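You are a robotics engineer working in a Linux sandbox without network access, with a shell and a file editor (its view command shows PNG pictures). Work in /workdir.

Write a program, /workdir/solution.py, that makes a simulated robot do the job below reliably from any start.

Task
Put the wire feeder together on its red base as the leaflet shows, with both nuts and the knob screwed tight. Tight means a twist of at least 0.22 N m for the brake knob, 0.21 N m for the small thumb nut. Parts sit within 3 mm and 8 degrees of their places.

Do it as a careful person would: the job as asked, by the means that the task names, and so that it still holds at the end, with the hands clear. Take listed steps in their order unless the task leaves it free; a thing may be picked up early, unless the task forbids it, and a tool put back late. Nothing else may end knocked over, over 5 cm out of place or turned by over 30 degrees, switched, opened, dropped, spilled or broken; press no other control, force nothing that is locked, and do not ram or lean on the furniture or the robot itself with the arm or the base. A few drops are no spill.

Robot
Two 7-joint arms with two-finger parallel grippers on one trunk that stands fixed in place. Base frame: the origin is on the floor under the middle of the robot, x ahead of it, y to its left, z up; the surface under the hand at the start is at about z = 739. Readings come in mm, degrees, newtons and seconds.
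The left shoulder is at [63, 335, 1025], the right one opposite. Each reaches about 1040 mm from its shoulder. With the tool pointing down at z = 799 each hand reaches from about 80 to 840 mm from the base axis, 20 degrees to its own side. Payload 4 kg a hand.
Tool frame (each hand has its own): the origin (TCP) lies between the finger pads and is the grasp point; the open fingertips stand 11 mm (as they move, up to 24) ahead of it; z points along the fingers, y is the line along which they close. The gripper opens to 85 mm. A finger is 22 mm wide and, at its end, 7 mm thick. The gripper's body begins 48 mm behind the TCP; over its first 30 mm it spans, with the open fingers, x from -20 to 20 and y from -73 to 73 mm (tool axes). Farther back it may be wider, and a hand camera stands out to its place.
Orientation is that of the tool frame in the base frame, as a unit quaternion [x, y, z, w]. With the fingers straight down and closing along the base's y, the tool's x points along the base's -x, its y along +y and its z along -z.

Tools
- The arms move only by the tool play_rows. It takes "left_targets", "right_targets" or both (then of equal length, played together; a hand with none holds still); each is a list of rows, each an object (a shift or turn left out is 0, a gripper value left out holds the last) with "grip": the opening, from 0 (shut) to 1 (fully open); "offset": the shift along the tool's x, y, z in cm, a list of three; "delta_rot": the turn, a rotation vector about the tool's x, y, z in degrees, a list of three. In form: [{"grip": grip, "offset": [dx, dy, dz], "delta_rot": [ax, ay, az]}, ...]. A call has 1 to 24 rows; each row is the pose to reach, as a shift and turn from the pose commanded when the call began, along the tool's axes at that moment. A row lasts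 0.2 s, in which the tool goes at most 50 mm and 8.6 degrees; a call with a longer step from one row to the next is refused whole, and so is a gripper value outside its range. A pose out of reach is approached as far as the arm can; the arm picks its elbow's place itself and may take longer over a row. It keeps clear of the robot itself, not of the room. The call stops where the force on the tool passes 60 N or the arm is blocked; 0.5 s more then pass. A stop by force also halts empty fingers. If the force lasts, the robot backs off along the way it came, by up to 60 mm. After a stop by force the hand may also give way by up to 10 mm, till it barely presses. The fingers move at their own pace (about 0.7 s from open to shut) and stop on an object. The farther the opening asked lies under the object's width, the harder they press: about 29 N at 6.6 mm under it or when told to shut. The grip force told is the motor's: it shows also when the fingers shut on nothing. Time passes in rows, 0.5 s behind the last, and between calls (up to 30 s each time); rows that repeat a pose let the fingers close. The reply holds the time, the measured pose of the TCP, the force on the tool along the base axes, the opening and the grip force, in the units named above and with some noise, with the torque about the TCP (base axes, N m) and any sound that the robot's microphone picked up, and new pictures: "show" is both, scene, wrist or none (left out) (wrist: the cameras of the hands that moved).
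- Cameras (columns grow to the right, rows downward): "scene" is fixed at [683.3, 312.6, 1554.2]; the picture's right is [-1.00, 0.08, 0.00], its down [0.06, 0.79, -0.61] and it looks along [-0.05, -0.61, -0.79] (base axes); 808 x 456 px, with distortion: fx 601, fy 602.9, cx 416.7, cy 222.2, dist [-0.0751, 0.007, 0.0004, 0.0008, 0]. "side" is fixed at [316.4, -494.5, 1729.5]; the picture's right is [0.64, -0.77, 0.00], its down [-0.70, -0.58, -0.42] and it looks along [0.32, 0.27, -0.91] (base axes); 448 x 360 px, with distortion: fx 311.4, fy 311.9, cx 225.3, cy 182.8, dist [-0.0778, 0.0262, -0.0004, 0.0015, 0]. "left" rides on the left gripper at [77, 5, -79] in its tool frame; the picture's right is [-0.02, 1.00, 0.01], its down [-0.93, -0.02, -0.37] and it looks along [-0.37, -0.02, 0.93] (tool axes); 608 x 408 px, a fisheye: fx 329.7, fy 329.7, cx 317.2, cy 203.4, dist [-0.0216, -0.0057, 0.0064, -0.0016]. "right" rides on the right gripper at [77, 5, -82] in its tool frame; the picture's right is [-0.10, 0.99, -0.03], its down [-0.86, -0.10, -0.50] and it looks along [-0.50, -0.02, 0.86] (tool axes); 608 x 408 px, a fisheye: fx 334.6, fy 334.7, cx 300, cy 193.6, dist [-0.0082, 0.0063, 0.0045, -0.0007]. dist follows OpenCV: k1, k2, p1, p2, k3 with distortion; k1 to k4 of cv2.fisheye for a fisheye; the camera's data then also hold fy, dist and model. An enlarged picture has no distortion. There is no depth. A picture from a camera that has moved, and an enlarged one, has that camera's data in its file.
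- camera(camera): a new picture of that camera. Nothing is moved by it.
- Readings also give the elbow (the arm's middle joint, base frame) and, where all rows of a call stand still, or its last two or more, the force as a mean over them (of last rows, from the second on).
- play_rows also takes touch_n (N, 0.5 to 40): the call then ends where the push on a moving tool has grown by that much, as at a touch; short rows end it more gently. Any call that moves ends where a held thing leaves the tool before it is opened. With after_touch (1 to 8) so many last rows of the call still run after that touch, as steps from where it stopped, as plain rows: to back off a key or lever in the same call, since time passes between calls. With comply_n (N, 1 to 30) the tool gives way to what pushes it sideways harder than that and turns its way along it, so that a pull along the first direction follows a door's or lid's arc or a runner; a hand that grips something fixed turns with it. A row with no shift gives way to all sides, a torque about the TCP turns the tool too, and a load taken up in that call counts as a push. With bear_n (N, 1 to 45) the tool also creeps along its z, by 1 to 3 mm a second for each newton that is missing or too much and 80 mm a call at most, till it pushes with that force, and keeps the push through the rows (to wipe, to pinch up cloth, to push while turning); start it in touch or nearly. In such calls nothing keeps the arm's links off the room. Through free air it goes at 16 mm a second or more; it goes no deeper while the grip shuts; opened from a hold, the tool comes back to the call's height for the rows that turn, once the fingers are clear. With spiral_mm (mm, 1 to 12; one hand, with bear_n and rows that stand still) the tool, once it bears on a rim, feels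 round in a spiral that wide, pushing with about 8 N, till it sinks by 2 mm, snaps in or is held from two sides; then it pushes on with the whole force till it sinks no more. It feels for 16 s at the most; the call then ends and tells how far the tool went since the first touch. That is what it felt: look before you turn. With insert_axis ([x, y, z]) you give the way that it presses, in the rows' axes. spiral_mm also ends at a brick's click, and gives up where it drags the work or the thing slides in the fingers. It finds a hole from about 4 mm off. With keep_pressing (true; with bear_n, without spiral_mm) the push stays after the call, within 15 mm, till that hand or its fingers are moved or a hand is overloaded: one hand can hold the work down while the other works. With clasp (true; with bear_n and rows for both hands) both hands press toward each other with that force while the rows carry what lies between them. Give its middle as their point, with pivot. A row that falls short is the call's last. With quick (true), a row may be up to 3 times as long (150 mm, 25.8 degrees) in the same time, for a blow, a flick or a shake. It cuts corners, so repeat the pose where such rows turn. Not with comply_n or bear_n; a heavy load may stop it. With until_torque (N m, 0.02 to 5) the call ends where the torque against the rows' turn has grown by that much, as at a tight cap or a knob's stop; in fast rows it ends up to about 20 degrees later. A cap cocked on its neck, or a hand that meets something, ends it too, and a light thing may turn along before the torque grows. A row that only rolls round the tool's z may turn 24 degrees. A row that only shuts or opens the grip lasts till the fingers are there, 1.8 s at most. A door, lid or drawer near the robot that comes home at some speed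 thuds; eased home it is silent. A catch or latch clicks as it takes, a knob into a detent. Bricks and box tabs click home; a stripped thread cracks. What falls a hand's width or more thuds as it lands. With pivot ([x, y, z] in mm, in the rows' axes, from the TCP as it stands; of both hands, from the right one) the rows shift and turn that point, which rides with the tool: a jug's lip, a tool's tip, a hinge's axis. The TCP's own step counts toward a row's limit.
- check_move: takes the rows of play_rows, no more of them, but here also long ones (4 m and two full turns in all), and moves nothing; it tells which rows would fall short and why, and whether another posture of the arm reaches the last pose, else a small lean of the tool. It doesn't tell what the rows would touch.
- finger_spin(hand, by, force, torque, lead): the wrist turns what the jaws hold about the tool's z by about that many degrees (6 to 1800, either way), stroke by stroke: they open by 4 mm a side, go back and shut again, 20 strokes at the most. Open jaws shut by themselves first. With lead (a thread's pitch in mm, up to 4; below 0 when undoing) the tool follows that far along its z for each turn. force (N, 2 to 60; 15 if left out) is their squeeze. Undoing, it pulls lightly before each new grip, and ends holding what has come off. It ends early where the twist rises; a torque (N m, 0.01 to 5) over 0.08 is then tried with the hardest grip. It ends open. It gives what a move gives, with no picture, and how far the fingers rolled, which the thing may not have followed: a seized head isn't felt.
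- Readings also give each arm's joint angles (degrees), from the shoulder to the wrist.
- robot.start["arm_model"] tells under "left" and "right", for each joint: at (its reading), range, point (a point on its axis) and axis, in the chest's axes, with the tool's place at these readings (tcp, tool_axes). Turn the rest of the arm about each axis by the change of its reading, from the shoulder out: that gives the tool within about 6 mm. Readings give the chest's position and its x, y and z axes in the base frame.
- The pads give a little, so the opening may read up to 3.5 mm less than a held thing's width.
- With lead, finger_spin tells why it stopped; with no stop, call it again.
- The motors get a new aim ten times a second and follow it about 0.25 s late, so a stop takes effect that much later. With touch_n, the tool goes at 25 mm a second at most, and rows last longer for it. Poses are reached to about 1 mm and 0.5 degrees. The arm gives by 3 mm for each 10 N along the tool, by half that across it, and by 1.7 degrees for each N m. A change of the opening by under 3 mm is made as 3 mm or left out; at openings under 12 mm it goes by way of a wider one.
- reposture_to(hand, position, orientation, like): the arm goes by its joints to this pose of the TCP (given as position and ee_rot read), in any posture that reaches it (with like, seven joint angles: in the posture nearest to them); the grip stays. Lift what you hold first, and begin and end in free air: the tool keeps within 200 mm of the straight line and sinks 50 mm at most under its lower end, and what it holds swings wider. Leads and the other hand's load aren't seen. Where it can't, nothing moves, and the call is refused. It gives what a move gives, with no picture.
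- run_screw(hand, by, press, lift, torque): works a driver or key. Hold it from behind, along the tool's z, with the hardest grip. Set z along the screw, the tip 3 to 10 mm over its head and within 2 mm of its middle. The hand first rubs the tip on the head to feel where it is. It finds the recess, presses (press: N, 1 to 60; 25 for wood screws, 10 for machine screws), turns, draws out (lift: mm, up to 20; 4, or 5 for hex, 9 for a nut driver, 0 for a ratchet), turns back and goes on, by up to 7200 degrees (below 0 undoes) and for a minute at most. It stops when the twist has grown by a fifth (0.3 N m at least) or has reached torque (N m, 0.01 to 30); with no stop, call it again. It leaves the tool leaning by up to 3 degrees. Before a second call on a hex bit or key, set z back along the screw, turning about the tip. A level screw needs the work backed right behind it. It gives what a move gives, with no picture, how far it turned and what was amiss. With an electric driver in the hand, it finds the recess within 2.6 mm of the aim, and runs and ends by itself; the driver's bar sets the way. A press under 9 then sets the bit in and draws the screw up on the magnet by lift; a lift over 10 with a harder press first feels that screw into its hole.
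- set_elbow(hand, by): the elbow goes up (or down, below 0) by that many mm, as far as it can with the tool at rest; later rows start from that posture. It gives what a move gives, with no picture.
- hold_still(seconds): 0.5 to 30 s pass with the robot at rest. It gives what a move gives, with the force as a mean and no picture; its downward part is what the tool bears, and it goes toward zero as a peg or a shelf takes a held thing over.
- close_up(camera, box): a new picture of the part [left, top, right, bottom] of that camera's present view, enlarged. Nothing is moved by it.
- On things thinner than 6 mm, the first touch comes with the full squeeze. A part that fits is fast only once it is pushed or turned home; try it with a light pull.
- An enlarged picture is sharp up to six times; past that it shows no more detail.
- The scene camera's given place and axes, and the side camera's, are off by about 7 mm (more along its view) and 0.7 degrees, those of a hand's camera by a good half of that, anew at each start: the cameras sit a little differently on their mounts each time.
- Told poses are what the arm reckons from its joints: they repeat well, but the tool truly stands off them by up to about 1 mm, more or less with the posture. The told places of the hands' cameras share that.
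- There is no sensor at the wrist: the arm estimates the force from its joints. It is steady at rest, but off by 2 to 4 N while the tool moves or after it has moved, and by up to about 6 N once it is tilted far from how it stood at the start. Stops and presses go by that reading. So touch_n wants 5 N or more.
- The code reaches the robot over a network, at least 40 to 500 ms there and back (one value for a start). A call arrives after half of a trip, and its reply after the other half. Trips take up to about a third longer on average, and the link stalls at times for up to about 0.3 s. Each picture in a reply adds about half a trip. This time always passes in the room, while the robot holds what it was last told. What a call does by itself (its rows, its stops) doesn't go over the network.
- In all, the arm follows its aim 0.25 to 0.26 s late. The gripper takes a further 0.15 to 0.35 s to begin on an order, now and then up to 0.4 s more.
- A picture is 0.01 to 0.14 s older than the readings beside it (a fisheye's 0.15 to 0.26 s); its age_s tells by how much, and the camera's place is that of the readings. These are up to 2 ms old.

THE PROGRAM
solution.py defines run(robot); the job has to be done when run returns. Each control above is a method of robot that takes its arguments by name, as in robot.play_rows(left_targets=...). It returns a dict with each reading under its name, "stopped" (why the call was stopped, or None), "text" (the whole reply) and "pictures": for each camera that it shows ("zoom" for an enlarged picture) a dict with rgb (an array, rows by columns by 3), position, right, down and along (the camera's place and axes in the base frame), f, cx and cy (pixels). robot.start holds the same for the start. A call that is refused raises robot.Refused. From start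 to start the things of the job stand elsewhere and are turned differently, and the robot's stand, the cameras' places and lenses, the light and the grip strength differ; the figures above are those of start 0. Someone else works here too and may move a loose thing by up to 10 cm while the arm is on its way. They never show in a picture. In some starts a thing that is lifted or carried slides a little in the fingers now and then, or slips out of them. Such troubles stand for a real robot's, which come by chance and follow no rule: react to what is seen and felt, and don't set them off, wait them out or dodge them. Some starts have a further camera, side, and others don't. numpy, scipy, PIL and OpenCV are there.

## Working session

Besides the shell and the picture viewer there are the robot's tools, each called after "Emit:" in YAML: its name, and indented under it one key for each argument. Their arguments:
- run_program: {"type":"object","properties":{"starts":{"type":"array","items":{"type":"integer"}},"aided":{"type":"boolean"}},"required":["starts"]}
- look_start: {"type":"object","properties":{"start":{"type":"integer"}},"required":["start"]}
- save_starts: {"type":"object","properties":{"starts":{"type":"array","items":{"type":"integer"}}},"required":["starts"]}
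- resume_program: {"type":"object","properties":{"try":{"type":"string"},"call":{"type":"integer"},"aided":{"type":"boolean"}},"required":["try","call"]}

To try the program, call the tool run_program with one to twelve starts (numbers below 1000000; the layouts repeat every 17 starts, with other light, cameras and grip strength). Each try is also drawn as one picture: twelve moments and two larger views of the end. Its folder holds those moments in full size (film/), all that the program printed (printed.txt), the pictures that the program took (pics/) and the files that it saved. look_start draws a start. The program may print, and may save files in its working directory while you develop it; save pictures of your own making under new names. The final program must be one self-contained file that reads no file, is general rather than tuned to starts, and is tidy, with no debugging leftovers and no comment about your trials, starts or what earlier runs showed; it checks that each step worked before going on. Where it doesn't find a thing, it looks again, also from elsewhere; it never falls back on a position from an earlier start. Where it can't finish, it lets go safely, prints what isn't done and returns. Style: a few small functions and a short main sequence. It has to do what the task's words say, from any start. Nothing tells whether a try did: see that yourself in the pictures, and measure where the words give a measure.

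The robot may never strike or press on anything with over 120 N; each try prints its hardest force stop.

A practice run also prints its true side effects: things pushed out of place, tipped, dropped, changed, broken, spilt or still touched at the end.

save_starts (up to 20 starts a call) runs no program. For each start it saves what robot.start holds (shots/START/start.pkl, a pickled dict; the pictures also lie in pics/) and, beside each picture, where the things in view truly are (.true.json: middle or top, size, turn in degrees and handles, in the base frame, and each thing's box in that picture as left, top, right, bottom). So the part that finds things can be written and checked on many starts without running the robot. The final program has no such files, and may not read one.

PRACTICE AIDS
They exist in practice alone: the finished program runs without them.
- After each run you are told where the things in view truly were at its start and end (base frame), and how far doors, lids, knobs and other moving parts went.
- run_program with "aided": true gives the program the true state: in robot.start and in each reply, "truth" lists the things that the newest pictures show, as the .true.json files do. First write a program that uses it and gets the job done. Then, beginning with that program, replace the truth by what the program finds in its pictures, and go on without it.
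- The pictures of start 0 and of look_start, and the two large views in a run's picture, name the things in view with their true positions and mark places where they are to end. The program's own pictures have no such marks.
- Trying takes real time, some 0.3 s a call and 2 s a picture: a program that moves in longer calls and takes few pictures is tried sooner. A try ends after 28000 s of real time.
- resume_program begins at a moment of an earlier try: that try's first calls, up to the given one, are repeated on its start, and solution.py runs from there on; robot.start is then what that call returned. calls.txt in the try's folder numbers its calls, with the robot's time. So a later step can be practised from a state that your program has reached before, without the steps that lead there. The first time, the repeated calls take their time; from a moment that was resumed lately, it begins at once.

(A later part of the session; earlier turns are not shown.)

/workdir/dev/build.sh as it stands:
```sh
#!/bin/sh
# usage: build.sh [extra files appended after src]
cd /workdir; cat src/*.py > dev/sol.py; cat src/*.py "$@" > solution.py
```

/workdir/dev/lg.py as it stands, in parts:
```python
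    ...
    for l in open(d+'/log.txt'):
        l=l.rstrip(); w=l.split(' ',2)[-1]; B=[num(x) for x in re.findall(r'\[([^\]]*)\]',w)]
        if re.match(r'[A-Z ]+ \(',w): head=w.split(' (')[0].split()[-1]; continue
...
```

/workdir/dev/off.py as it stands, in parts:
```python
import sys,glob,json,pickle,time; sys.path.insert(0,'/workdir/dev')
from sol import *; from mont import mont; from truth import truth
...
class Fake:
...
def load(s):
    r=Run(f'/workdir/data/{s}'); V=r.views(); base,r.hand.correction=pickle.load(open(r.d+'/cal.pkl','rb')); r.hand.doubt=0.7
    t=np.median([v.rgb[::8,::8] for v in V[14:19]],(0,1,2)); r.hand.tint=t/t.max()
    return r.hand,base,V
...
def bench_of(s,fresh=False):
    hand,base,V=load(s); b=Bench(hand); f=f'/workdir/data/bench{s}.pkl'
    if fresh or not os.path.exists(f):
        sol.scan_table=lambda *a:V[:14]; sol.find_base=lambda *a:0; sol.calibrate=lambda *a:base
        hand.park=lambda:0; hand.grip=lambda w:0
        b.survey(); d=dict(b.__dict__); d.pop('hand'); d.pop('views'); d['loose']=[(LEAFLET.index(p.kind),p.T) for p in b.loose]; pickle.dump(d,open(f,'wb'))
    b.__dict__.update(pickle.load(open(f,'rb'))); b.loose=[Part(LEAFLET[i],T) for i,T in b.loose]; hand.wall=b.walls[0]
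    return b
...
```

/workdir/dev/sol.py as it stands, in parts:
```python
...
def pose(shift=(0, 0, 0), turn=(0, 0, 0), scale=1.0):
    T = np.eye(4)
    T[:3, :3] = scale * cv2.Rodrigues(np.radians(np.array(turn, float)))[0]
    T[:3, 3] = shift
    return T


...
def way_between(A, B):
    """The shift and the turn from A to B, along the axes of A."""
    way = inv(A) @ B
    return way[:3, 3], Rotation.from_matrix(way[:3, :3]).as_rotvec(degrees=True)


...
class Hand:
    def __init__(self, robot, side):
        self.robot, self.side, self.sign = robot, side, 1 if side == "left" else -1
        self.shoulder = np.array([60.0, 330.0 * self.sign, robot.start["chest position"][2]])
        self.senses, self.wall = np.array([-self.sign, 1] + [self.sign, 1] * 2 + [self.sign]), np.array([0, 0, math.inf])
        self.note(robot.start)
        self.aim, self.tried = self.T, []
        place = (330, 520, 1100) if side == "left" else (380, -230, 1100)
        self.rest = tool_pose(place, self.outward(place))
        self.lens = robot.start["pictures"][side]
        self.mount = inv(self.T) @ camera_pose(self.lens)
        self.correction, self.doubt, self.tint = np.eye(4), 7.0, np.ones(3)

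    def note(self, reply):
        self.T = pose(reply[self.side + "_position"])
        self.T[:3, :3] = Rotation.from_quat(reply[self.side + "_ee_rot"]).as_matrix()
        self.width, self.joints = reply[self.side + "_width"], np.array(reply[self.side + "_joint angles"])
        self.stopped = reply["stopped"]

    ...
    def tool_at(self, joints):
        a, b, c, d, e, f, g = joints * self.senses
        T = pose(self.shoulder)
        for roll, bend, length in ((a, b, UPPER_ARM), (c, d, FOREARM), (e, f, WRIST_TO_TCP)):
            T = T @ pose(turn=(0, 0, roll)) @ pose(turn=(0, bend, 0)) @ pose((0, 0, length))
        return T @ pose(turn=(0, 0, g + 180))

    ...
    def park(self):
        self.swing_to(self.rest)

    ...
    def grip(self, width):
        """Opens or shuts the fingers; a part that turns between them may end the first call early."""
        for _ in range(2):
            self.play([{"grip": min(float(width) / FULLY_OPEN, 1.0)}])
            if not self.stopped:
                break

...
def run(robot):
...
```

```bash
cd /workdir && cat > /tmp/ref.py <<'EOF'
import sys,re,subprocess; sys.path.insert(0,'/workdir/dev')
from off import *
h=Hand(Fake(0),'right')
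out=subprocess.run("grep REFUSED runs/0[2345]*/log.txt",shell=True,capture_output=True,text=True,cwd='/workdir').stdout
def stats(a,b):
    P=np.array([h.tool_at(q)[:3,3] for q in np.linspace(a,b,41)])
    Z=np.array([h.tool_at(q)[:3,2] for q in np.linspace(a,b,41)])
    d=P[-1]-P[0]; t=np.clip((P-P[0])@d/(d@d),0,1)
    dev=norm(P-P[0]-t[:,None]*d,axis=1).max()
    return f"len {norm(d):4.0f} dev {dev:4.0f} sink {min(P[0,2],P[-1,2])-P[:,2].min():4.0f} zmin {P[:,2].min():4.0f} ymin {P[:,1].min():4.0f} dq {abs(b-a).round()}"
for l in out.splitlines():
    A=re.findall(r'\[([^\]]*)\]',l)
    if len(A)<3: continue
    a,b=[np.array([float(x) for x in s.replace(',',' ').split()]) for s in A[:2]]
    if len(b)!=7: continue
    print(l[5:17], stats(a,b), 'q5',a[4],b[4].round(),'q6',a[5],b[5].round())
EOF
python3 /tmp/ref.py
```

```text
020_start22/ len   78 dev   69 sink   20 zmin  824 ymin   87 dq [  0.   8.   3.  20. 136.  32. 141.] q5 54.9 -81.0 q6 19.7 -12.0
020_start22/ len   68 dev   17 sink    0 zmin  839 ymin   93 dq [ 2.  4.  1. 10. 84. 15. 85.] q5 3.4 -81.0 q6 3.1 -12.0
025_start25/ len   25 dev   95 sink    7 zmin  803 ymin -490 dq [ 4.  3.  0. 21. 99. 51. 79.] q5 -17.4 82.0 q6 37.1 -14.0
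025_start25/ len   95 dev   17 sink    0 zmin  810 ymin -492 dq [ 3.  2.  2. 10. 54. 25. 43.] q5 28.1 82.0 q6 10.8 -14.0
032_start25/ len   39 dev  109 sink   16 zmin  796 ymin -428 dq [  3.   3.   1.  20. 110.  57.  89.] q5 28.3 -81.0 q6 37.5 -20.0
032_start25/ len  143 dev   27 sink    0 zmin  808 ymin -428 dq [ 0.  1.  2. 10. 60. 28. 48.] q5 -21.8 -81.0 q6 8.4 -20.0
035_start31/ len  160 dev   50 sink    7 zmin  805 ymin -332 dq [18.  5.  2. 14. 66. 72. 65.] q5 -69.2 -3.0 q6 -21.2 51.0
035_start31/ len  203 dev   56 sink    0 zmin  811 ymin  -95 dq [10.  0.  1.  9. 58. 38. 80.] q5 25.2 83.0 q6 41.0 3.0
035_start31/ len  183 dev   89 sink   11 zmin  799 ymin  -75 dq [  9.  10.   1.  11. 160.  56. 139.] q5 77.4 -83.0 q6 2.6 -53.0
035_start42/ len  143 dev   94 sink    0 zmin  872 ymin -356 dq [16. 10.  0. 45. 75. 67. 63.] q5 75.3 0.0 q6 -10.1 57.0
035_start46/ len  120 dev  110 sink    1 zmin  825 ymin -143 dq [  3.   3.   3.  27.  72.  70. 105.] q5 -79.7 -7.0 q6 -10.6 59.0
035_start46/ len  143 dev   25 sink    0 zmin  828 ymin -143 dq [ 2.  1.  3. 14. 38. 34. 54.] q5 -79.7 -41.0 q6 -10.6 24.0
036_start58/ len  180 dev   76 sink    1 zmin  818 ymin  144 dq [ 1. 27.  0. 64. 92. 40. 92.] q5 -6.6 85.0 q6 37.4 -2.0
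036_start58/ len  154 dev    8 sink    0 zmin  819 ymin  144 dq [ 0. 13.  1. 32. 48. 20. 47.] q5 37.6 85.0 q6 18.0 -2.0
047_start116 len   29 dev   69 sink   23 zmin  791 ymin -513 dq [  2.   3.   1.   7. 155.  26. 158.] q5 -85.0 70.0 q6 13.8 -12.0
047_start116 len   70 dev   15 sink    7 zmin  794 ymin -513 dq [ 1.  1.  1.  4. 61. 13. 62.] q5 -85.0 -24.0 q6 13.8 1.0
047_start118 len  163 dev   67 sink    0 zmin  822 ymin -519 dq [ 0.  5.  0.  7. 77. 49. 94.] q5 -4.3 -82.0 q6 18.4 -30.0
048_start106 len  157 dev   18 sink    0 zmin  812 ymin  -16 dq [ 22.  12.   0.   4.  82.  16. 126.] q5 -81.8 -0.0 q6 -25.0 -41.0
048_start106 len  111 dev    4 sink    0 zmin  817 ymin  -16 dq [11.  6.  0.  2. 41.  8. 63.] q5 -81.8 -41.0 q6 -25.0 -33.0
048_start106 len  146 dev   28 sink   20 zmin  799 ymin   -6 dq [ 4.  1.  0.  5. 53. 26. 52.] q5 89.8 37.0 q6 15.1 -11.0
048_start106 len   30 dev   92 sink    1 zmin  813 ymin  -43 dq [ 5.  1.  0. 17. 94. 50. 85.] q5 9.9 -84.0 q6 35.2 -15.0
048_start106 len   91 dev   17 sink    0 zmin  814 ymin  -24 dq [ 3.  0.  0.  8. 47. 25. 43.] q5 -36.3 -84.0 q6 10.1 -15.0
048_start114 len   20 dev  103 sink   10 zmin  810 ymin -541 dq [  1.   2.   1.  17. 102.  51.  84.] q5 21.6 -81.0 q6 34.3 -17.0
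048_start114 len  101 dev   21 sink    0 zmin  820 ymin -541 dq [ 2.  1.  1.  8. 55. 25. 46.] q5 -25.4 -81.0 q6 8.3 -17.0
048_start114 len   38 dev   75 sink   21 zmin  797 ymin -129 dq [ 0.  9.  0. 11. 78. 43. 79.] q5 77.5 -0.0 q6 2.2 -41.0
048_start114 len   79 dev   13 sink    2 zmin  797 ymin -129 dq [ 0.  4.  0.  5. 39. 22. 39.] q5 77.5 39.0 q6 2.2 -20.0
049_start111 len   42 dev   72 sink    5 zmin  805 ymin  -47 dq [ 6.  1.  0. 16. 90. 48. 77.] q5 11.6 -78.0 q6 33.7 -14.0
049_start111 len   71 dev   15 sink    0 zmin  809 ymin   -6 dq [ 5.  1.  2.  8. 50. 23. 43.] q5 -27.7 -78.0 q6 9.4 -14.0
051_start133 len   29 dev   70 sink   24 zmin  790 ymin -514 dq [  1.   3.   0.   7. 158.  27. 161.] q5 -86.5 71.0 q6 14.1 -12.0
051_start133 len  676 dev  155 sink    0 zmin  814 ymin -409 dq [ 33.   4.  87.  50.  57.  38. 179.] q5 57.4 -0.0 q6 15.8 -22.0
051_start133 len  392 dev   63 sink    0 zmin 1044 ymin -178 dq [ 43.   4.  87.  25.  17.  40. 151.] q5 57.4 75.0 q6 15.8 -24.0
051_start133 len  734 dev  154 sink    0 zmin  814 ymin -409 dq [ 39.  12.  91.  51.  62.  42. 178.] q5 62.2 -0.0 q6 19.7 -22.0
051_start133 len  422 dev   61 sink    0 zmin 1091 ymin -195 dq [ 48.   0.  91.  25.  17.  42. 152.] q5 62.2 79.0 q6 19.7 -23.0
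051_start133 len  708 dev  143 sink    0 zmin  814 ymin -409 dq [ 41.  14.  86.  51.  64.  42. 176.] q5 64.3 -0.0 q6 19.3 -22.0
051_start133 len  411 dev   55 sink    0 zmin 1087 ymin -258 dq [ 48.   1.  86.  25.  15.  40. 150.] q5 64.3 79.0 q6 19.3 -21.0
051_start133 len  704 dev  143 sink    0 zmin  814 ymin -409 dq [ 41.  14.  85.  51.  65.  43. 176.] q5 64.8 -0.0 q6 20.4 -22.0
051_start133 len  411 dev   55 sink    0 zmin 1086 ymin -272 dq [ 47.   1.  85.  26.  16.  41. 151.] q5 64.8 80.0 q6 20.4 -21.0
051_start133 len  349 dev   30 sink    0 zmin  814 ymin -409 dq [ 5. 12.  1. 26. 80.  2. 26.] q5 80.4 -0.0 q6 -20.8 -22.0
```

```bash
cd /workdir && cat > /tmp/w.py <<'EOF'
import sys; sys.path.insert(0,'/workdir/dev')
from off import *
for s in range(17):
    b=bench_of(s); print(s, round(b.walls[0]@(60,-330,1)), round(b.walls[0]@(350,-330,1)), 'top', round(b.others[:,2].max()), end=' | ')
EOF
python3 /tmp/w.py; echo
cat > /tmp/mk.py <<'EOF'
import re,subprocess
out=subprocess.run("grep REFUSED runs/0[2345]*/log.txt",shell=True,capture_output=True,text=True,cwd='/workdir').stdout
P=[]
for l in out.splitlines():
    A=re.findall(r'\[([^\]]*)\]',l)
    if len(A)<3: continue
    a,b=[[float(x) for x in s.replace(',',' ').split()] for s in A[:2]]
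    if len(b)==7 and abs(a[2])<10: P.append((a,b))
P.append(([-15.8, 52.3, -0.3, 86.9, -86.5, 14.1, 103.1],[-15,50.9,0,90.5,-15,0.85,30]))
open('/tmp/exp.py','w').write('PAIRS=%r\n'%P+'''
np.set_printoptions(suppress=True, linewidth=220, precision=0)
def run(robot):
    h=Hand(robot,"right"); Hand(robot,"left").park()
    def go(q):
        T=h.tool_at(q)
        try:
            r=robot.reposture_to(hand="right",position=T[:3,3].tolist(),like=q.tolist(),orientation=Rotation.from_matrix(T[:3,:3]).as_quat().tolist())
        except robot.Refused as e:
            return "REF"
        h.note(r)
        return ("ok" if abs(h.joints-q).max()<8 else "OTHER "+str(h.joints.round()))+(" STOP" if h.stopped else "")
    for i,(a,b) in enumerate(PAIRS):
        a,b=np.array(a),np.array(b); d=np.array([25-(a[0]+b[0])/2,-28,0,0,0,0,0]); a,b=a+d,b+d
        first=go(a)
        if first!="ok":
            go(a*(1,1,1,1,1,0,1)+(0,0,0,0,0,50*np.sign(a[5]),0)); first+="/"+go(a)
        print(i,a[4:],b[4:],first,"->",go(b))
''')
EOF
python3 /tmp/mk.py; dev/build.sh /tmp/exp.py
```

```text
0 254 313 top 995 | 1 180 246 top 1021 | 2 202 265 top 1025 | 3 164 125 top 957 | 4 246 292 top 1006 | 5 176 202 top 977 | 6 150 131 top 964 | 7 155 134 top 988 | 8 261 279 top 1016 | 9 231 220 top 965 | 10 192 171 top 1003 | 11 189 219 top 988 | 12 276 330 top 1017 | 13 284 341 top 997 | 14 191 231 top 1005 | 15 221 251 top 1036 | 16 260 267 top 1033 | 
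```

Emit:
run_program:
  starts: [13]
  aided: true

```text
start 13: the program ran to its end; ended at 327 s after 65 calls; force stops 0; side effects: none; picture: runs/052_start13/film.png
truly, at the start (base frame, mm): feeder base middle [649.0, -310.0, 772.0], turned -90.0 degrees; cork brake ring middle [778.0, -357.0, 738.0], turned -106.0 degrees; feed spool middle [960.0, -97.0, 750.0], turned 124.0 degrees; wide pressure ring middle [854.0, -673.0, 738.0], turned 126.0 degrees; brass bush middle [480.0, -493.0, 739.0], turned -15.0 degrees; grooved roller middle [624.0, -563.0, 740.0], turned -124.0 degrees; brass bush middle [763.0, -123.0, 739.0], turned 63.0 degrees; grooved roller middle [623.0, -498.0, 740.0], turned -109.0 degrees; brass bush middle [731.0, -513.0, 739.0], turned -147.0 degrees; grooved roller middle [851.0, -93.0, 740.0], turned -100.0 degrees; brass bush middle [560.0, -506.0, 739.0], turned 2.0 degrees; grooved roller middle [754.0, -305.0, 740.0], turned -18.0 degrees; brass bush middle [625.0, -680.0, 739.0], turned 108.0 degrees; grooved roller middle [556.0, -471.0, 740.0], turned -101.0 degrees; wire guide middle [726.0, -460.0, 752.0], turned -9.0 degrees; wire guide middle [501.0, -158.0, 752.0], turned -44.0 degrees
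truly, at the end (base frame, mm): feeder base middle [649.0, -310.0, 772.0], turned -90.0 degrees; cork brake ring middle [778.0, -357.0, 738.0], turned -106.0 degrees; feed spool middle [960.0, -97.0, 750.0], turned 124.0 degrees; wide pressure ring middle [854.0, -673.0, 738.0], turned 126.0 degrees; brass bush middle [480.0, -493.0, 739.0], turned -15.0 degrees; grooved roller middle [624.0, -563.0, 740.0], turned -124.0 degrees; brass bush middle [763.0, -123.0, 739.0], turned 63.0 degrees; grooved roller middle [623.0, -498.0, 740.0], turned -109.0 degrees; brass bush middle [731.0, -513.0, 739.0], turned -147.0 degrees; grooved roller middle [851.0, -93.0, 740.0], turned -100.0 degrees; brass bush middle [560.0, -506.0, 739.0], turned 2.0 degrees; grooved roller middle [754.0, -305.0, 740.0], turned -18.0 degrees; brass bush middle [625.0, -680.0, 739.0], turned 108.0 degrees; grooved roller middle [556.0, -471.0, 740.0], turned -101.0 degrees; wire guide middle [726.0, -460.0, 752.0], turned -9.0 degrees; wire guide middle [501.0, -158.0, 752.0], turned -44.0 degrees
0 [ 55.  20. -72.] [-81. -12.  69.] ok -> ok
1 [  3.   3. -16.] [-81. -12.  69.] OTHER [24. 30. -1. 72. -6.  2. -6.]/ok -> ok
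2 [-17.  37.   3.] [ 82. -14. -76.] ok -> ok
3 [ 28.  11. -33.] [ 82. -14. -76.] ok -> ok
4 [ 28.  38. -14.] [-81. -20.  76.] ok -> ok
5 [-22.   8.  27.] [-81. -20.  76.] ok -> ok
6 [-69. -21.  46.] [ -3.  51. -19.] ok -> ok
7 [ 25.  41. -53.] [  83.    3. -133.] ok -> ok
8 [  77.    3. -127.] [-83. -53.  12.] ok -> ok
9 [ 75. -10. -63.] [ 0. 57. -0.] ok -> ok
10 [-80. -11.  66.] [ -7.  59. -39.] ok -> ok
11 [-80. -11.  66.] [-41.  24.  12.] ok -> ok
12 [-7. 37.  9.] [ 85.  -2. -83.] ok -> ok
13 [ 38.  18. -36.] [ 85.  -2. -83.] ok -> ok
14 [-85.  14. 102.] [ 70. -12. -57.] ok -> ok
15 [-85.  14. 102.] [-24.   1.  39.] ok -> OTHER [ 25.  23.  -0.  90. -35.   1.  51.]
16 [ -4.  18. -53.] [-82. -30.  41.] ok -> ok
17 [ -82.  -25. -126.] [  0. -41.   0.] ok -> ok
18 [ -82.  -25. -126.] [-41. -33. -63.] ok -> ok
19 [  90.   15. -120.] [ 37. -11. -69.] ok -> ok
20 [ 10.  35. -21.] [-84. -15.  64.] ok -> ok
21 [-36.  10.  21.] [-84. -15.  64.] ok -> ok
22 [ 22.  34. -11.] [-81. -17.  73.] ok -> ok
23 [-25.   8.  28.] [-81. -17.  73.] ok -> ok
24 [ 78.   2. -79.] [  0. -41.   0.] ok -> ok
25 [ 78.   2. -79.] [ 39. -20. -40.] ok -> ok
26 [ 12.  34. -13.] [-78. -14.  64.] ok -> ok
27 [-28.   9.  21.] [-78. -14.  64.] ok -> ok
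28 [-86.  14. 103.] [ 71. -12. -57.] ok -> ok
29 [ 80. -21.  26.] [  0. -22.   0.] ok -> ok
30 [-86.  14. 103.] [-15.   1.  30.] ok -> ok
```

```bash
cd /workdir; sed -n 246,252p runs/051_start133/calls.txt; cat > /tmp/exp.py <<'EOF'
np.set_printoptions(suppress=True, linewidth=220, precision=0)
def run(robot):
    h=Hand.__new__(Hand); h.robot,h.side,h.sign=robot,"right",-1
    h.shoulder=np.array([60,-330,robot.start["chest position"][2]]); h.senses=np.array([1,1,-1,1,-1,1,-1]); h.wall=np.array([0,0,math.inf]); h.note(robot.start); h.aim=h.T
    def go(q):
        T=h.tool_at(q); t0=S.get("t",robot.start["time"])
        try:
            r=robot.reposture_to(hand="right",position=T[:3,3].tolist(),like=q.tolist(),orientation=Rotation.from_matrix(T[:3,:3]).as_quat().tolist())
        except robot.Refused as e:
            return "REF"
        h.note(r); S["t"]=r["time"]
        return ("ok" if abs(h.joints-q).max()<8 else "OTHER "+str(h.joints.round()))+(" STOP" if h.stopped else "")+f" {r['time']-t0:.1f}s"
    S={}
    a0=np.array([-15.8, 52.3, -0.3, 86.9, -86.5, 14.1, 103.1]); b0=np.array([-14.37,49.53,0,94,71.28,-12.41,-57.42])
    print(h.joints, h.width)
    print("same", go(b0))
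    print("up", go(a0+(0,-28,0,0,0,0,0)))
    for d1,d2 in ((40,-28),(40,-20),(40,-14),(40,-9),(40,-5),(40,-2),(40,0)):
        d=np.array([d1,d2,0,0,0,0,0]); a,b=a0+d,b0+d
        print(d1,d2,h.tool_at(a)[:3,3],go(a),"->",go(b),"back",go(a),h.width)
EOF
dev/build.sh /tmp/exp.py
```

```text
246 435.2 s play_rows
247 438.0 s play_rows
248 439.9 s reposture_to
249 441.5 s reposture_to
250 444.1 s reposture_to
251 444.8 s play_rows
252 446.8 s reposture_to
```

Emit:
resume_program:
  try: "051_start133"
  call: 249

```text
start 133: the program ran to its end; ended at 459 s after 23 calls; force stops 0; side effects: wf roller is still touched; picture: runs/053_start133/film.png
truly, at the start (base frame, mm): feeder base middle [622.0, -200.0, 774.0], turned -92.0 degrees; cork brake ring middle [792.0, -69.0, 742.0], turned -101.0 degrees; feed spool middle [761.0, 22.0, 752.0], turned 112.0 degrees; wide pressure ring middle [535.0, -269.0, 742.0], turned -52.0 degrees; brass bush middle [585.0, -369.0, 742.0], turned 124.0 degrees; grooved roller middle [867.0, 93.0, 743.0], turned -135.0 degrees; brass bush middle [418.0, -378.0, 742.0], turned -125.0 degrees; grooved roller middle [644.0, -426.0, 743.0], turned 44.0 degrees; brass bush middle [640.0, -469.0, 742.0], turned -134.0 degrees; grooved roller middle [559.0, 86.0, 743.0], turned -121.0 degrees; brass bush middle [456.0, -362.0, 742.0], turned -59.0 degrees; grooved roller middle [505.0, -81.0, 743.0], turned -22.0 degrees; brass bush middle [436.0, 22.0, 742.0], turned 51.0 degrees; grooved roller middle [881.0, -475.0, 743.0], turned 136.0 degrees; wire guide middle [516.0, 12.0, 755.0], turned 112.0 degrees; wire guide middle [737.0, -391.0, 755.0], turned -9.0 degrees
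truly, at the end (base frame, mm): feeder base middle [622.0, -200.0, 774.0], turned -92.0 degrees; cork brake ring middle [792.0, -69.0, 742.0], turned -101.0 degrees; feed spool middle [761.0, 22.0, 752.0], turned 112.0 degrees; wide pressure ring middle [535.0, -269.0, 742.0], turned -52.0 degrees; brass bush middle [608.0, -259.0, 752.0], turned -124.0 degrees; grooved roller middle [867.0, 93.0, 743.0], turned -135.0 degrees; brass bush middle [634.0, -197.0, 752.0], turned -104.0 degrees; grooved roller middle [610.0, -218.0, 764.0], turned 126.0 degrees; brass bush middle [632.0, -281.0, 752.0], turned -58.0 degrees; grooved roller middle [633.0, -239.0, 764.0], turned 93.0 degrees; brass bush middle [610.0, -217.0, 752.0], turned 7.0 degrees; grooved roller middle [634.0, -198.0, 764.0], turned -37.0 degrees; brass bush middle [633.0, -239.0, 752.0], turned 23.0 degrees; grooved roller middle [702.0, 49.0, 794.0], turned 168.0 degrees; wire guide middle [516.0, 12.0, 755.0], turned 112.0 degrees; wire guide middle [737.0, -391.0, 755.0], turned -9.0 degrees
[-16.  52.  -0.  87. -86.  14. 103.] 22.5
same REF
up ok 2.2s
40 -28 [ 707.   47. 1182.] ok 2.7s -> REF back ok 0.9s 22.5
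40 -20 [ 720.   53. 1077.] ok 1.1s -> REF back ok 0.9s 22.5
40 -14 [721.  53. 997.] ok 1.1s -> REF back ok 0.8s 22.5
40 -9 [716.  51. 931.] ok 1.0s -> REF back ok 0.9s 22.5
40 -5 [709.  48. 879.] ok 1.0s -> REF back ok 0.9s 22.5
40 -2 [701.  44. 840.] ok 0.9s -> REF back ok 0.8s 22.5
40 0 [694.  41. 814.] ok 1.1s -> REF back ok 0.8s 22.5
```

```bash
cd /workdir; cat > /tmp/ref.py <<'EOF'
import sys,re,subprocess; sys.path.insert(0,'/workdir/dev')
from off import *
h=Hand(Fake(0),'right')
out=subprocess.run("grep REFUSED runs/0[2345]*/log.txt",shell=True,capture_output=True,text=True,cwd='/workdir').stdout
ang=lambda u,v:np.degrees(np.arccos(np.clip(u@v,-1,1)))
def stats(a,b):
    T=np.array([h.tool_at(q) for q in np.linspace(a,b,41)])
    G=T[:,2,:3]
    t0,t1=ang(G,G[0]),ang(G,G[-1])
    s,r=way_between(T[0],T[-1])
    off=max(norm(way_between(T[0]@pose(s*k/40,r*k/40),T[k])[1]) for k in range(41))
    return f"tilt end {t0[-1]:3.0f} max0 {t0.max():3.0f} max1 {t1.max():3.0f} minmax {np.minimum(t0,t1).max():3.0f} turn {norm(r):3.0f} off {off:3.0f} toolz {ang(G[0],np.array([0,0,-1])):3.0f} {ang(G[-1],np.array([0,0,-1])):3.0f}"
for l in out.splitlines():
    A=re.findall(r'\[([^\]]*)\]',l)
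    if len(A)<3: continue
    a,b=[np.array([float(x) for x in s.replace(',',' ').split()]) for s in A[:2]]
    if len(b)!=7: continue
    print(l[5:17],l.split(':')[1].split()[0], stats(a,b))
EOF
python3 /tmp/ref.py
```

```text
020_start22/ c570 tilt end   0 max0  10 max1  10 minmax  10 turn  10 off  15 toolz  48  48
020_start22/ c571 tilt end  10 max0  10 max1  10 minmax   6 turn  12 off   5 toolz  47  48
025_start25/ c477 tilt end  23 max0  28 max1  23 minmax  16 turn  26 off  19 toolz  16  35
025_start25/ c478 tilt end  13 max0  13 max1  13 minmax   8 turn  21 off   5 toolz  30  35
032_start25/ c836 tilt end  25 max0  31 max1  25 minmax  18 turn  30 off  23 toolz  21  37
032_start25/ c837 tilt end  15 max0  15 max1  15 minmax   9 turn  27 off   7 toolz  30  37
035_start31/ c288 tilt end  45 max0  45 max1  45 minmax  27 turn  46 off  18 toolz  48   5
035_start31/ c951 tilt end  35 max0  35 max1  35 minmax  21 turn  35 off  12 toolz  17  30
035_start31/ c953 tilt end  37 max0  37 max1  48 minmax  23 turn  45 off  33 toolz  30  55
035_start42/ c1049 tilt end  25 max0  25 max1  28 minmax  17 turn  25 off  19 toolz  40  15
035_start46/ c1019 tilt end  46 max0  46 max1  46 minmax  31 turn  50 off  24 toolz  48  11
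035_start46/ c1019 tilt end  32 max0  32 max1  32 minmax  16 turn  32 off   7 toolz  48  41
036_start58/ c344 tilt end   0 max0  10 max1  10 minmax  10 turn   1 off  15 toolz  42  42
036_start58/ c345 tilt end  10 max0  10 max1  10 minmax   5 turn  15 off   4 toolz  47  42
047_start116 c251 tilt end   0 max0  10 max1  10 minmax  10 turn   3 off  13 toolz  42  42
047_start116 c251 tilt end  10 max0  10 max1  10 minmax   6 turn  14 off   4 toolz  42  38
047_start118 c126 tilt end  36 max0  36 max1  36 minmax  23 turn  36 off  16 toolz  20  42
048_start106 c709 tilt end  90 max0  90 max1  90 minmax  58 turn 177 off 179 toolz  36  55
048_start106 c709 tilt end  56 max0  56 max1  56 minmax  29 turn  93 off   1 toolz  36  48
048_start106 c887 tilt end  19 max0  19 max1  19 minmax  11 turn  24 off   6 toolz  33  35
048_start106 c2076 tilt end  23 max0  25 max1  23 minmax  18 turn  23 off  18 toolz  11  33
048_start106 c2077 tilt end  16 max0  16 max1  16 minmax   9 turn  20 off   5 toolz  28  33
048_start114 c531 tilt end  23 max0  27 max1  23 minmax  16 turn  26 off  19 toolz  17  35
048_start114 c532 tilt end  13 max0  13 max1  13 minmax   8 turn  22 off   5 toolz  29  35
048_start114 c855 tilt end  23 max0  23 max1  24 minmax  16 turn  23 off  14 toolz  32  55
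048_start114 c855 tilt end  14 max0  14 max1  14 minmax   8 turn  16 off   4 toolz  32  40
049_start111 c1457 tilt end  23 max0  24 max1  23 minmax  16 turn  23 off  16 toolz  12  33
049_start111 c1458 tilt end  14 max0  14 max1  14 minmax   8 turn  18 off   5 toolz  27  33
051_start133 c249 tilt end   0 max0  10 max1  10 minmax  10 turn   3 off  13 toolz  42  42
051_start133 c261 tilt end 129 max0 136 max1 129 minmax  85 turn 151 off 179 toolz  90  42
051_start133 c261 tilt end 107 max0 107 max1 107 minmax  54 turn 111 off   7 toolz  90  62
051_start133 c263 tilt end 129 max0 142 max1 130 minmax  91 turn 145 off 180 toolz  92  42
051_start133 c263 tilt end 113 max0 113 max1 113 minmax  57 turn 116 off   8 toolz  92  64
051_start133 c265 tilt end 127 max0 141 max1 128 minmax  91 turn 144 off 180 toolz  91  42
051_start133 c265 tilt end 113 max0 113 max1 113 minmax  57 turn 116 off   8 toolz  91  64
051_start133 c267 tilt end 126 max0 141 max1 127 minmax  91 turn 144 off 180 toolz  91  42
051_start133 c267 tilt end 113 max0 113 max1 113 minmax  57 turn 116 off   9 toolz  91  63
051_start133 c269 tilt end  74 max0  74 max1  74 minmax  40 turn 116 off   9 toolz  63  42
```

```bash
cd /workdir && python3 - <<'EOF'
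s=open('/tmp/exp.py').read()
i=s.index('    print("same"')
s=s[:i]+'''    print("back", go(a0), "up", go(a0+(0,-28,0,0,0,0,0)))
    d=np.array([40,-28,0,0,0,0,0]); a,b=a0+d,b0+d
    print("empty",go(a),"->",go(b),"back",go(a),h.width)
    h.grip(85)
    print("open",go(a),"->",go(b),"back",go(a),h.width)
    for q5,q6,q7 in ((71,-12,-57),(71,-20,-57),(71,-30,-57),(71,-45,-57),(40,-12,-30),(0,-12,0),(0,-22,0),(0,-40,0),(-86,-14,103),(-86,-30,103),(71,14,-57),(0,14,0)):
        c=np.r_[b[:4],q5,q6,q7]; print(q5,q6,q7,go(c),"back",go(a))
'''
open('/tmp/exp.py','w').write(s)
EOF
dev/build.sh /tmp/exp.py
```

```text
(no output)
```

Emit:
resume_program:
  try: "051_start133"
  call: 242

```text
start 133: the program ran to its end; ended at 634 s after 33 calls; force stops 0; side effects: none; picture: runs/054_start133/film.png
truly, at the start (base frame, mm): feeder base middle [622.0, -200.0, 774.0], turned -92.0 degrees; cork brake ring middle [792.0, -69.0, 742.0], turned -101.0 degrees; feed spool middle [761.0, 22.0, 752.0], turned 112.0 degrees; wide pressure ring middle [535.0, -269.0, 742.0], turned -52.0 degrees; brass bush middle [585.0, -369.0, 742.0], turned 124.0 degrees; grooved roller middle [867.0, 93.0, 743.0], turned -135.0 degrees; brass bush middle [418.0, -378.0, 742.0], turned -125.0 degrees; grooved roller middle [644.0, -426.0, 743.0], turned 44.0 degrees; brass bush middle [640.0, -469.0, 742.0], turned -134.0 degrees; grooved roller middle [559.0, 86.0, 743.0], turned -121.0 degrees; brass bush middle [456.0, -362.0, 742.0], turned -59.0 degrees; grooved roller middle [505.0, -81.0, 743.0], turned -22.0 degrees; brass bush middle [436.0, 22.0, 742.0], turned 51.0 degrees; grooved roller middle [881.0, -475.0, 743.0], turned 136.0 degrees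; wire guide middle [516.0, 12.0, 755.0], turned 112.0 degrees; wire guide middle [737.0, -391.0, 755.0], turned -9.0 degrees
truly, at the end (base frame, mm): feeder base middle [622.0, -200.0, 774.0], turned -92.0 degrees; cork brake ring middle [792.0, -69.0, 742.0], turned -101.0 degrees; feed spool middle [761.0, 22.0, 752.0], turned 112.0 degrees; wide pressure ring middle [535.0, -269.0, 742.0], turned -52.0 degrees; brass bush middle [608.0, -259.0, 752.0], turned -124.0 degrees; grooved roller middle [867.0, 93.0, 743.0], turned -135.0 degrees; brass bush middle [634.0, -197.0, 752.0], turned -104.0 degrees; grooved roller middle [610.0, -218.0, 764.0], turned 126.0 degrees; brass bush middle [632.0, -281.0, 752.0], turned -58.0 degrees; grooved roller middle [633.0, -239.0, 764.0], turned 93.0 degrees; brass bush middle [610.0, -217.0, 752.0], turned 7.0 degrees; grooved roller middle [634.0, -198.0, 764.0], turned -37.0 degrees; brass bush middle [633.0, -239.0, 752.0], turned 23.0 degrees; grooved roller middle [881.0, -475.0, 743.0], turned 136.0 degrees; wire guide middle [516.0, 12.0, 755.0], turned 112.0 degrees; wire guide middle [737.0, -391.0, 755.0], turned -9.0 degrees
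[-14.  64.  10.  59. -60.  34.  75.] 29.6
back ok 2.2s up ok 2.1s
empty ok 2.9s -> ok 8.8s back ok 8.8s 29.6
open ok 2.4s -> ok 8.8s back ok 8.8s 85.3
71 -12 -57 ok 8.8s back ok 8.7s
71 -20 -57 ok 8.8s back ok 8.8s
71 -30 -57 ok 8.8s back ok 8.8s
71 -45 -57 ok 8.8s back ok 8.8s
40 -12 -30 ok 7.4s back ok 7.3s
0 -12 0 ok 6.0s back ok 5.9s
0 -22 0 ok 5.9s back ok 6.0s
0 -40 0 ok 6.0s back ok 5.9s
-86 -14 103 ok 2.2s back ok 2.1s
-86 -30 103 ok 3.1s back ok 3.0s
71 14 -57 ok 8.8s back ok 8.7s
0 14 0 ok 6.0s back ok 6.0s
```

```bash
cd /workdir && python3 - <<'EOF'
s=open('/tmp/exp.py').read()
i=s.index('    print("back", go(a0)')
s=s[:i]+'''    go(a0+(0,-28,0,0,0,0,0))
    d=np.array([40,-28,0,0,0,0,0]); a,b=a0+d,b0+d
    go(a); rng=np.random.default_rng(1); out=[]
    for i in range(150):
        k=rng.choice([0.25,0.5,1])
        c=np.array([rng.uniform(10,45),rng.uniform(15,30),0,rng.uniform(75,110),rng.uniform(-89,89),rng.uniform(-45,75),rng.uniform(-140,140)])
        q=h.joints.copy(); c=q+(c-q)*k
        r=go(c); out.append((q,c,r,h.joints.copy(),h.width))
        if h.width<5: break
    import pickle; pickle.dump(out,open("moves.pkl","wb"))
    print(len(out), sum(r[2]=="REF" for r in out), sum("OTHER" in r[2] for r in out), h.width)
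'''
open('/tmp/exp.py','w').write(s)
EOF
dev/build.sh /tmp/exp.py
```

```text
(no output)
```

Emit:
resume_program:
  try: "051_start133"
  call: 249

```text
start 133: the program ran to its end; ended at 900 s after 152 calls; force stops 0; side effects: wf roller is still touched; picture: runs/055_start133/film.png
truly, at the start (base frame, mm): feeder base middle [622.0, -200.0, 774.0], turned -92.0 degrees; cork brake ring middle [792.0, -69.0, 742.0], turned -101.0 degrees; feed spool middle [761.0, 22.0, 752.0], turned 112.0 degrees; wide pressure ring middle [535.0, -269.0, 742.0], turned -52.0 degrees; brass bush middle [585.0, -369.0, 742.0], turned 124.0 degrees; grooved roller middle [867.0, 93.0, 743.0], turned -135.0 degrees; brass bush middle [418.0, -378.0, 742.0], turned -125.0 degrees; grooved roller middle [644.0, -426.0, 743.0], turned 44.0 degrees; brass bush middle [640.0, -469.0, 742.0], turned -134.0 degrees; grooved roller middle [559.0, 86.0, 743.0], turned -121.0 degrees; brass bush middle [456.0, -362.0, 742.0], turned -59.0 degrees; grooved roller middle [505.0, -81.0, 743.0], turned -22.0 degrees; brass bush middle [436.0, 22.0, 742.0], turned 51.0 degrees; grooved roller middle [881.0, -475.0, 743.0], turned 136.0 degrees; wire guide middle [516.0, 12.0, 755.0], turned 112.0 degrees; wire guide middle [737.0, -391.0, 755.0], turned -9.0 degrees
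truly, at the end (base frame, mm): feeder base middle [622.0, -200.0, 774.0], turned -92.0 degrees; cork brake ring middle [792.0, -69.0, 742.0], turned -101.0 degrees; feed spool middle [761.0, 22.0, 752.0], turned 112.0 degrees; wide pressure ring middle [535.0, -269.0, 742.0], turned -52.0 degrees; brass bush middle [608.0, -259.0, 752.0], turned -124.0 degrees; grooved roller middle [867.0, 93.0, 743.0], turned -135.0 degrees; brass bush middle [634.0, -197.0, 752.0], turned -104.0 degrees; grooved roller middle [610.0, -218.0, 764.0], turned 126.0 degrees; brass bush middle [632.0, -281.0, 752.0], turned -58.0 degrees; grooved roller middle [633.0, -239.0, 764.0], turned 93.0 degrees; grooved roller middle [634.0, -198.0, 764.0], turned -37.0 degrees; grooved roller middle [771.0, -83.0, 1105.0], turned 156.0 degrees; wire guide middle [516.0, 12.0, 755.0], turned 112.0 degrees; wire guide middle [737.0, -391.0, 755.0], turned -9.0 degrees; roller cover middle [732.0, -199.0, 741.0], turned -104.0 degrees; brake knob middle [516.0, -190.0, 744.0], turned -77.0 degrees
[-16.  52.  -0.  87. -86.  14. 103.] 22.5
150 17 3 22.5
```

```bash
cd /workdir && cat > /tmp/ref2.py <<'EOF'
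import sys,re,subprocess; sys.path.insert(0,'/workdir/dev')
from off import *
h=Hand(Fake(0),'right')
ang=lambda u,v:np.degrees(np.arccos(np.clip(u@v,-1,1)))
M=pickle.load(open('/workdir/runs/055_start133/moves.pkl','rb'))
R=[]
for a,b,res,j,w in M:
    T=np.array([h.tool_at(q) for q in np.linspace(a,b,41)])
    G=T[:,2,:3]; t0,t1=ang(G,G[0]),ang(G,G[-1])
    s,r=way_between(T[0],T[-1])
    S=np.array([T[0]@pose(s*k/40,r*k/40) for k in range(41)])
    off=max(norm(way_between(S[k],T[k])[1]) for k in range(41))
    goff=max(ang(G[k],S[k][2,:3]) for k in range(41))
    R.append((t0.max(),f"{res[:3]} end {t0[-1]:3.0f} max0 {t0.max():3.0f} excess {(t0+t1).max()-t0[-1]:3.0f} goff {goff:3.0f} turn {norm(r):3.0f} off {off:3.0f} {a[4:].round()} {b[4:].round()}"+(f" {j.round()}" if 'OTH' in res else ''),res))
R.sort()
for t,s,res in R:
    if res[:2]!='ok': print(s)
print()
ok=[r for r in R if r[2][:2]=='ok']
for t,s,res in ok[-14:]: print(s)
print()
for t,s,res in sorted(ok,key=lambda r:-float(r[1].split('goff')[1].split()[0]))[:12]: print(s)
EOF
python3 /tmp/ref2.py
```

```text
OTH end   8 max0   8 excess   0 goff   0 turn   9 off   0 [-21.  -5. -54.] [ -4.   1. -65.] [ 26.  23.  -1.  89. -18.   1. -51.]
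OTH end   8 max0   8 excess   0 goff   0 turn  15 off   1 [ 28.  14. -93.] [ 41.   0. -97.] [ 33.  19.   4.  87.  32.  -0. -89.]
REF end  19 max0  19 excess  14 goff  14 turn  19 off  23 [33. 29. 13.] [-76. -26. 132.]
OTH end  28 max0  28 excess   0 goff   0 turn  33 off   0 [70. -3. 48.] [63. -2. 22.] [17. 26. -4. 94. 54. -2. 31.]
REF end  36 max0  39 excess   5 goff  13 turn  51 off  18 [-8. 34. 37.] [ 83. -27.  -5.]
REF end  73 max0  73 excess   1 goff   4 turn  74 off   4 [58.  2. 36.] [ 52. -17. -33.]
REF end  69 max0  87 excess 109 goff  99 turn  95 off 180 [-38.  45. -16.] [ 89. -14.  98.]
REF end  95 max0  95 excess  26 goff  11 turn 154 off  17 [-18.  32.  17.] [ 63.  58. 105.]
REF end  97 max0 100 excess  59 goff 109 turn 159 off 178 [51. 31. 38.] [-70.  43. -44.]
REF end  26 max0 109 excess 169 goff 102 turn 114 off 178 [  13.  -12. -102.] [ 58.  67. 129.]
REF end 103 max0 111 excess  96 goff 135 turn 146 off 176 [70. -3. 48.] [-81.  59. -47.]
REF end 117 max0 118 excess  29 goff 108 turn 172 off 177 [ 53.  36. -23.] [-74.  -7. -69.]
REF end 119 max0 119 excess  16 goff   5 turn 152 off   7 [ -5. -11. -43.] [52. 46. 27.]
REF end 123 max0 123 excess  15 goff   4 turn 155 off   8 [  13.  -12. -102.] [17. 20. 44.]
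REF end 124 max0 124 excess  21 goff  11 turn 155 off  12 [-51.  49. -62.] [-3.  0. 34.]
REF end 138 max0 138 excess  17 goff   1 turn 167 off   2 [  13.  -12. -102.] [89. -9. -9.]
REF end 138 max0 141 excess  44 goff 144 turn 166 off 180 [ 28.  14. -93.] [  7.   9. 128.]
REF end 146 max0 146 excess  36 goff 150 turn 170 off 176 [-15.  -3. -18.] [86. 70. 63.]
REF end 131 max0 156 excess  95 goff 162 turn 132 off 180 [ 18.   1. -94.] [ 25. -17. 128.]
REF end 166 max0 174 excess  26 goff 178 turn 169 off 180 [-15. -19. -74.] [ 21. -41.  86.]

ok  end  80 max0  80 excess   1 goff   2 turn  86 off   3 [-15. -19. -74.] [ -60.  -42. -122.]
ok  end  83 max0  83 excess   8 goff   4 turn 122 off   9 [-30.  40. -51.] [42.  4. -4.]
ok  end  83 max0  83 excess   1 goff   2 turn  87 off   2 [-28.  28. -16.] [  6. -38.  29.]
ok  end  84 max0  84 excess   1 goff   0 turn  91 off   1 [-16.  -6. -44.] [12.  4. 18.]
ok  end  85 max0  85 excess   1 goff   6 turn  85 off   7 [-52. -15.  -4.] [-51.  48. -62.]
ok  end  89 max0  89 excess   1 goff   1 turn  93 off   1 [  9. -13. -58.] [44. 29. -9.]
ok  end  91 max0  91 excess   5 goff   1 turn 117 off   2 [ 53.  36. -23.] [-31.  41. -50.]
ok  end  95 max0  95 excess   8 goff   5 turn 130 off   8 [-51.  49. -62.] [-80.  54.  88.]
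ok  end  97 max0  97 excess   2 goff   4 turn 102 off   6 [-35.   1.   3.] [53. 32. 17.]
ok  end 104 max0 104 excess   1 goff   9 turn 118 off   9 [ 48. -19.  93.] [-22.  -7.  54.]
ok  end 105 max0 105 excess  15 goff   3 turn 153 off   7 [ 36.  57. -96.] [ -55.   -1. -136.]
ok  end 106 max0 106 excess   6 goff   2 turn 128 off   4 [-27.  34.  58.] [ 48. -20.  93.]
ok  end 126 max0 126 excess   9 goff   4 turn 143 off   5 [ 47.  28. -22.] [-26. -19. -91.]
ok  end 131 max0 131 excess   1 goff   9 turn 131 off  28 [-16.   9. 105.] [ 50. -43. -94.]

ok  end  49 max0  70 excess  51 goff  33 turn 158 off  36 [ 18.   1. -94.] [ 4. 66. 79.]
ok  end  54 max0  54 excess   4 goff  21 turn  98 off  23 [-62.  47.  57.] [   8.    6. -106.]
ok  end  73 max0  73 excess  12 goff  15 turn  90 off  17 [  6.  -7. -26.] [-20.  72.  35.]
ok  end  55 max0  55 excess  11 goff  14 turn  70 off  16 [36. 17. 16.] [-14.  65. 100.]
ok  end  77 max0  77 excess   5 goff  12 turn  81 off  14 [  5. -14. -62.] [ 37.  57. -98.]
ok  end  41 max0  41 excess  17 goff  10 turn 123 off  10 [ 4. 66. 78.] [-30.  11.  -5.]
ok  end  27 max0  27 excess   6 goff   9 turn  35 off  17 [ 36.  45. -24.] [-37. -16.  39.]
ok  end 104 max0 104 excess   1 goff   9 turn 118 off   9 [ 48. -19.  93.] [-22.  -7.  54.]
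ok  end 131 max0 131 excess   1 goff   9 turn 131 off  28 [-16.   9. 105.] [ 50. -43. -94.]
ok  end  54 max0  54 excess  17 goff   7 turn 132 off   7 [20. 44. 12.] [-29.  38. -79.]
ok  end  56 max0  56 excess   4 goff   7 turn  68 off   8 [  5.  41. -21.] [ 31.  23. -96.]
ok  end  85 max0  85 excess   1 goff   6 turn  85 off   7 [-52. -15.  -4.] [-51.  48. -62.]
```

```bash
cd /workdir && cat > /tmp/ref3.py <<'EOF'
import sys,re,subprocess; sys.path.insert(0,'/workdir/dev')
from off import *
h=Hand(Fake(0),'right')
ang=lambda u,v:np.degrees(np.arccos(np.clip(u@v,-1,1)))
M=[(a,b,r[:3]) for a,b,r,j,w in pickle.load(open('/workdir/runs/055_start133/moves.pkl','rb'))]
out=subprocess.run("grep REFUSED runs/0[2345]*/log.txt",shell=True,capture_output=True,text=True,cwd='/workdir').stdout
for l in out.splitlines():
    A=re.findall(r'\[([^\]]*)\]',l)
    if len(A)<3: continue
    a,b=[np.array([float(x) for x in s.replace(',',' ').split()]) for s in A[:2]]
    if len(b)==7 and abs(a[2])<10: M.append((a,b,'REF'))
F=[]
for a,b,res in M:
    T=np.array([h.tool_at(q) for q in np.linspace(a,b,41)]); P=T[:,:3,3]
    d=P[-1]-P[0]; t=np.clip((P-P[0])@d/(d@d),0,1); dev=norm(P-P[0]-t[:,None]*d,axis=1).max(); sink=min(P[0,2],P[-1,2])-P[:,2].min()
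    G=T[:,2,:3]; t0,t1=ang(G,G[0]),ang(G,G[-1]); s,r=way_between(T[0],T[-1])
    f=dict(dev=dev,sink=sink,end=t0[-1],over0=t0.max()-t0[-1],over1=t1.max()-t0[-1],turn=norm(r),dq=abs(b-a).max(),dq5=abs(b-a)[4],dq7=abs(b-a)[6],q5=abs(b[4]),q6=-b[5],aq6=-abs(b[5]),q7=abs(b[6]),
           opp=min(abs(b-a)[4],abs(b-a)[6])*((b-a)[4]*(b-a)[6]<0),ratio=abs(b-a).max()/max(norm(r),1),cross=-a[5]*b[5],minq6=-min(abs(a[5]),abs(b[5])))
    for k in range(3):
        e=np.degrees(np.arccos(np.clip(G[:,k],-1,1))); f[f'ax{k}']=max(e.max()-max(e[0],e[-1]),min(e[0],e[-1])-e.min())
    F.append((res,f,a,b))
F=[x for x in F if x[1]['dev']<190 and x[1]['sink']<45]
ref=[x for x in F if x[0]=='REF']; ok=[x for x in F if x[0]!='REF']; print(len(ref),len(ok))
for k in F[0][1]:
    r=np.array([x[1][k] for x in ref]); o=np.array([x[1][k] for x in ok])
    print(f"{k:6} auc {(r[:,None]>o).mean():.2f} ref {np.percentile(r,(0,10,50,90,100)).round(1)} ok {np.percentile(o,(0,50,90,97,100)).round(1)}")
for x in ref[:8]: print(x[2].round(),x[3].round(),round(x[1]['dev']),round(x[1]['sink']))
EOF
python3 /tmp/ref3.py
```

```text
45 133
dev    auc 0.83 ref [  4.2   8.8  49.7 100.9 179.6] ok [  0.1   5.7  55.4  97.3 118.6]
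sink   auc 0.46 ref [ 0.   0.   0.  20.3 36.6] ok [ 0.   0.   0.5 10.4 38.4]
end    auc 0.52 ref [  0.   10.   25.7 123.4 166. ] ok [  2.1  30.9  79.4 103.8 131. ]
over0  auc 0.38 ref [ 0.  0.  0. 10. 83.] ok [ 0.   0.   0.   0.  20.3]
over1  auc 0.42 ref [ 0.   0.   0.  10.6 61.1] ok [0.  0.  0.  0.  0.4]
turn   auc 0.51 ref [  0.9  12.7  32.4 161.6 176.7] ok [  3.1  40.3 101.8 131.9 157.6]
dq     auc 0.86 ref [ 39.4  53.1  92.  160.  231.3] ok [  5.2  41.3  83.5 124.5 198.9]
dq5    auc 0.88 ref [  4.1  36.6  75.2 132.2 160.2] ok [ 0.1 19.  56.  74.8 90.6]
dq7    auc 0.87 ref [ 26.4  43.2  83.8 159.1 231.3] ok [  0.   29.1  74.  124.5 198.9]
q5     auc 0.74 ref [ 0.   2.7 74.  83.6 88.8] ok [ 1.8 25.9 53.9 62.6 79.8]
q6     auc 0.72 ref [-67.1 -54.3  13.5  31.8  53.2] ok [-72.  -15.3  15.7  32.5  44.6]
aq6    auc 0.52 ref [-67.1 -55.3 -17.1  -4.7  -0.2] ok [-72.  -22.6  -3.2  -1.4  -0.2]
q7     auc 0.60 ref [  0.    6.5  63.8 118.8 132.8] ok [  0.1  38.6  96.6 112.2 135.5]
opp    auc 0.65 ref [  0.    0.   45.6 102.4 157.8] ok [ 0.   0.  28.6 49.8 69.7]
ratio  auc 0.78 ref [ 0.5  0.7  2.3  6.7 92. ] ok [0.4 0.9 1.7 2.9 5.6]
cross  auc 0.79 ref [-1849.8  -331.7   164.9   694.2  1078.9] ok [-5085.5  -159.6   354.8  1028.3  1916.3]
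minq6  auc 0.60 ref [-31.7 -23.5 -10.8  -2.2  -0.2] ok [-70.8 -14.3  -2.1  -0.9  -0.2]
ax0    auc 0.77 ref [ 0.   0.   2.5 47.1 83.5] ok [ 0.   0.   7.4 14.8 35.2]
ax1    auc 0.71 ref [ 0.   0.   8.6 34.2 83.4] ok [ 0.   0.   6.5 24.1 42.3]
ax2    auc 0.68 ref [ 0.   0.   0.7  6.7 19.3] ok [ 0.   0.   1.1  7.8 11.2]
[ 29.  26.  -1.  93. -18.  32.  17.] [ 38.  18.   0.  78.  63.  58. 105.] 34 0
[29. 24. -1. 89. -8. 34. 37.] [ 18.  25.   0. 103.  83. -27.  -5.] 96 0
[ 20.  20.  -2.  89.  -5. -11. -43.] [ 30.  30.   0. 102.  52.  46.  27.] 97 1
[ 10.  22.   0. 109. -38.  45. -16.] [ 42.  15.   0.  86.  89. -14.  98.] 180 1
[ 30.  17.   4.  81.  28.  14. -93.] [ 12.  18.   0.  82.   7.   9. 128.] 5 1
[ 30.  20.  -1.  97. -15. -19. -74.] [ 26.  16.   0.  97.  21. -41.  86.] 20 0
[ 28.  22.   1.  94. -51.  49. -62.] [28. 20.  0. 81. -3.  0. 34.] 70 0
[ 42.  28.  -1.  80.  53.  36. -23.] [ 11.  18.   0. 101. -74.  -7. -69.] 42 37
```

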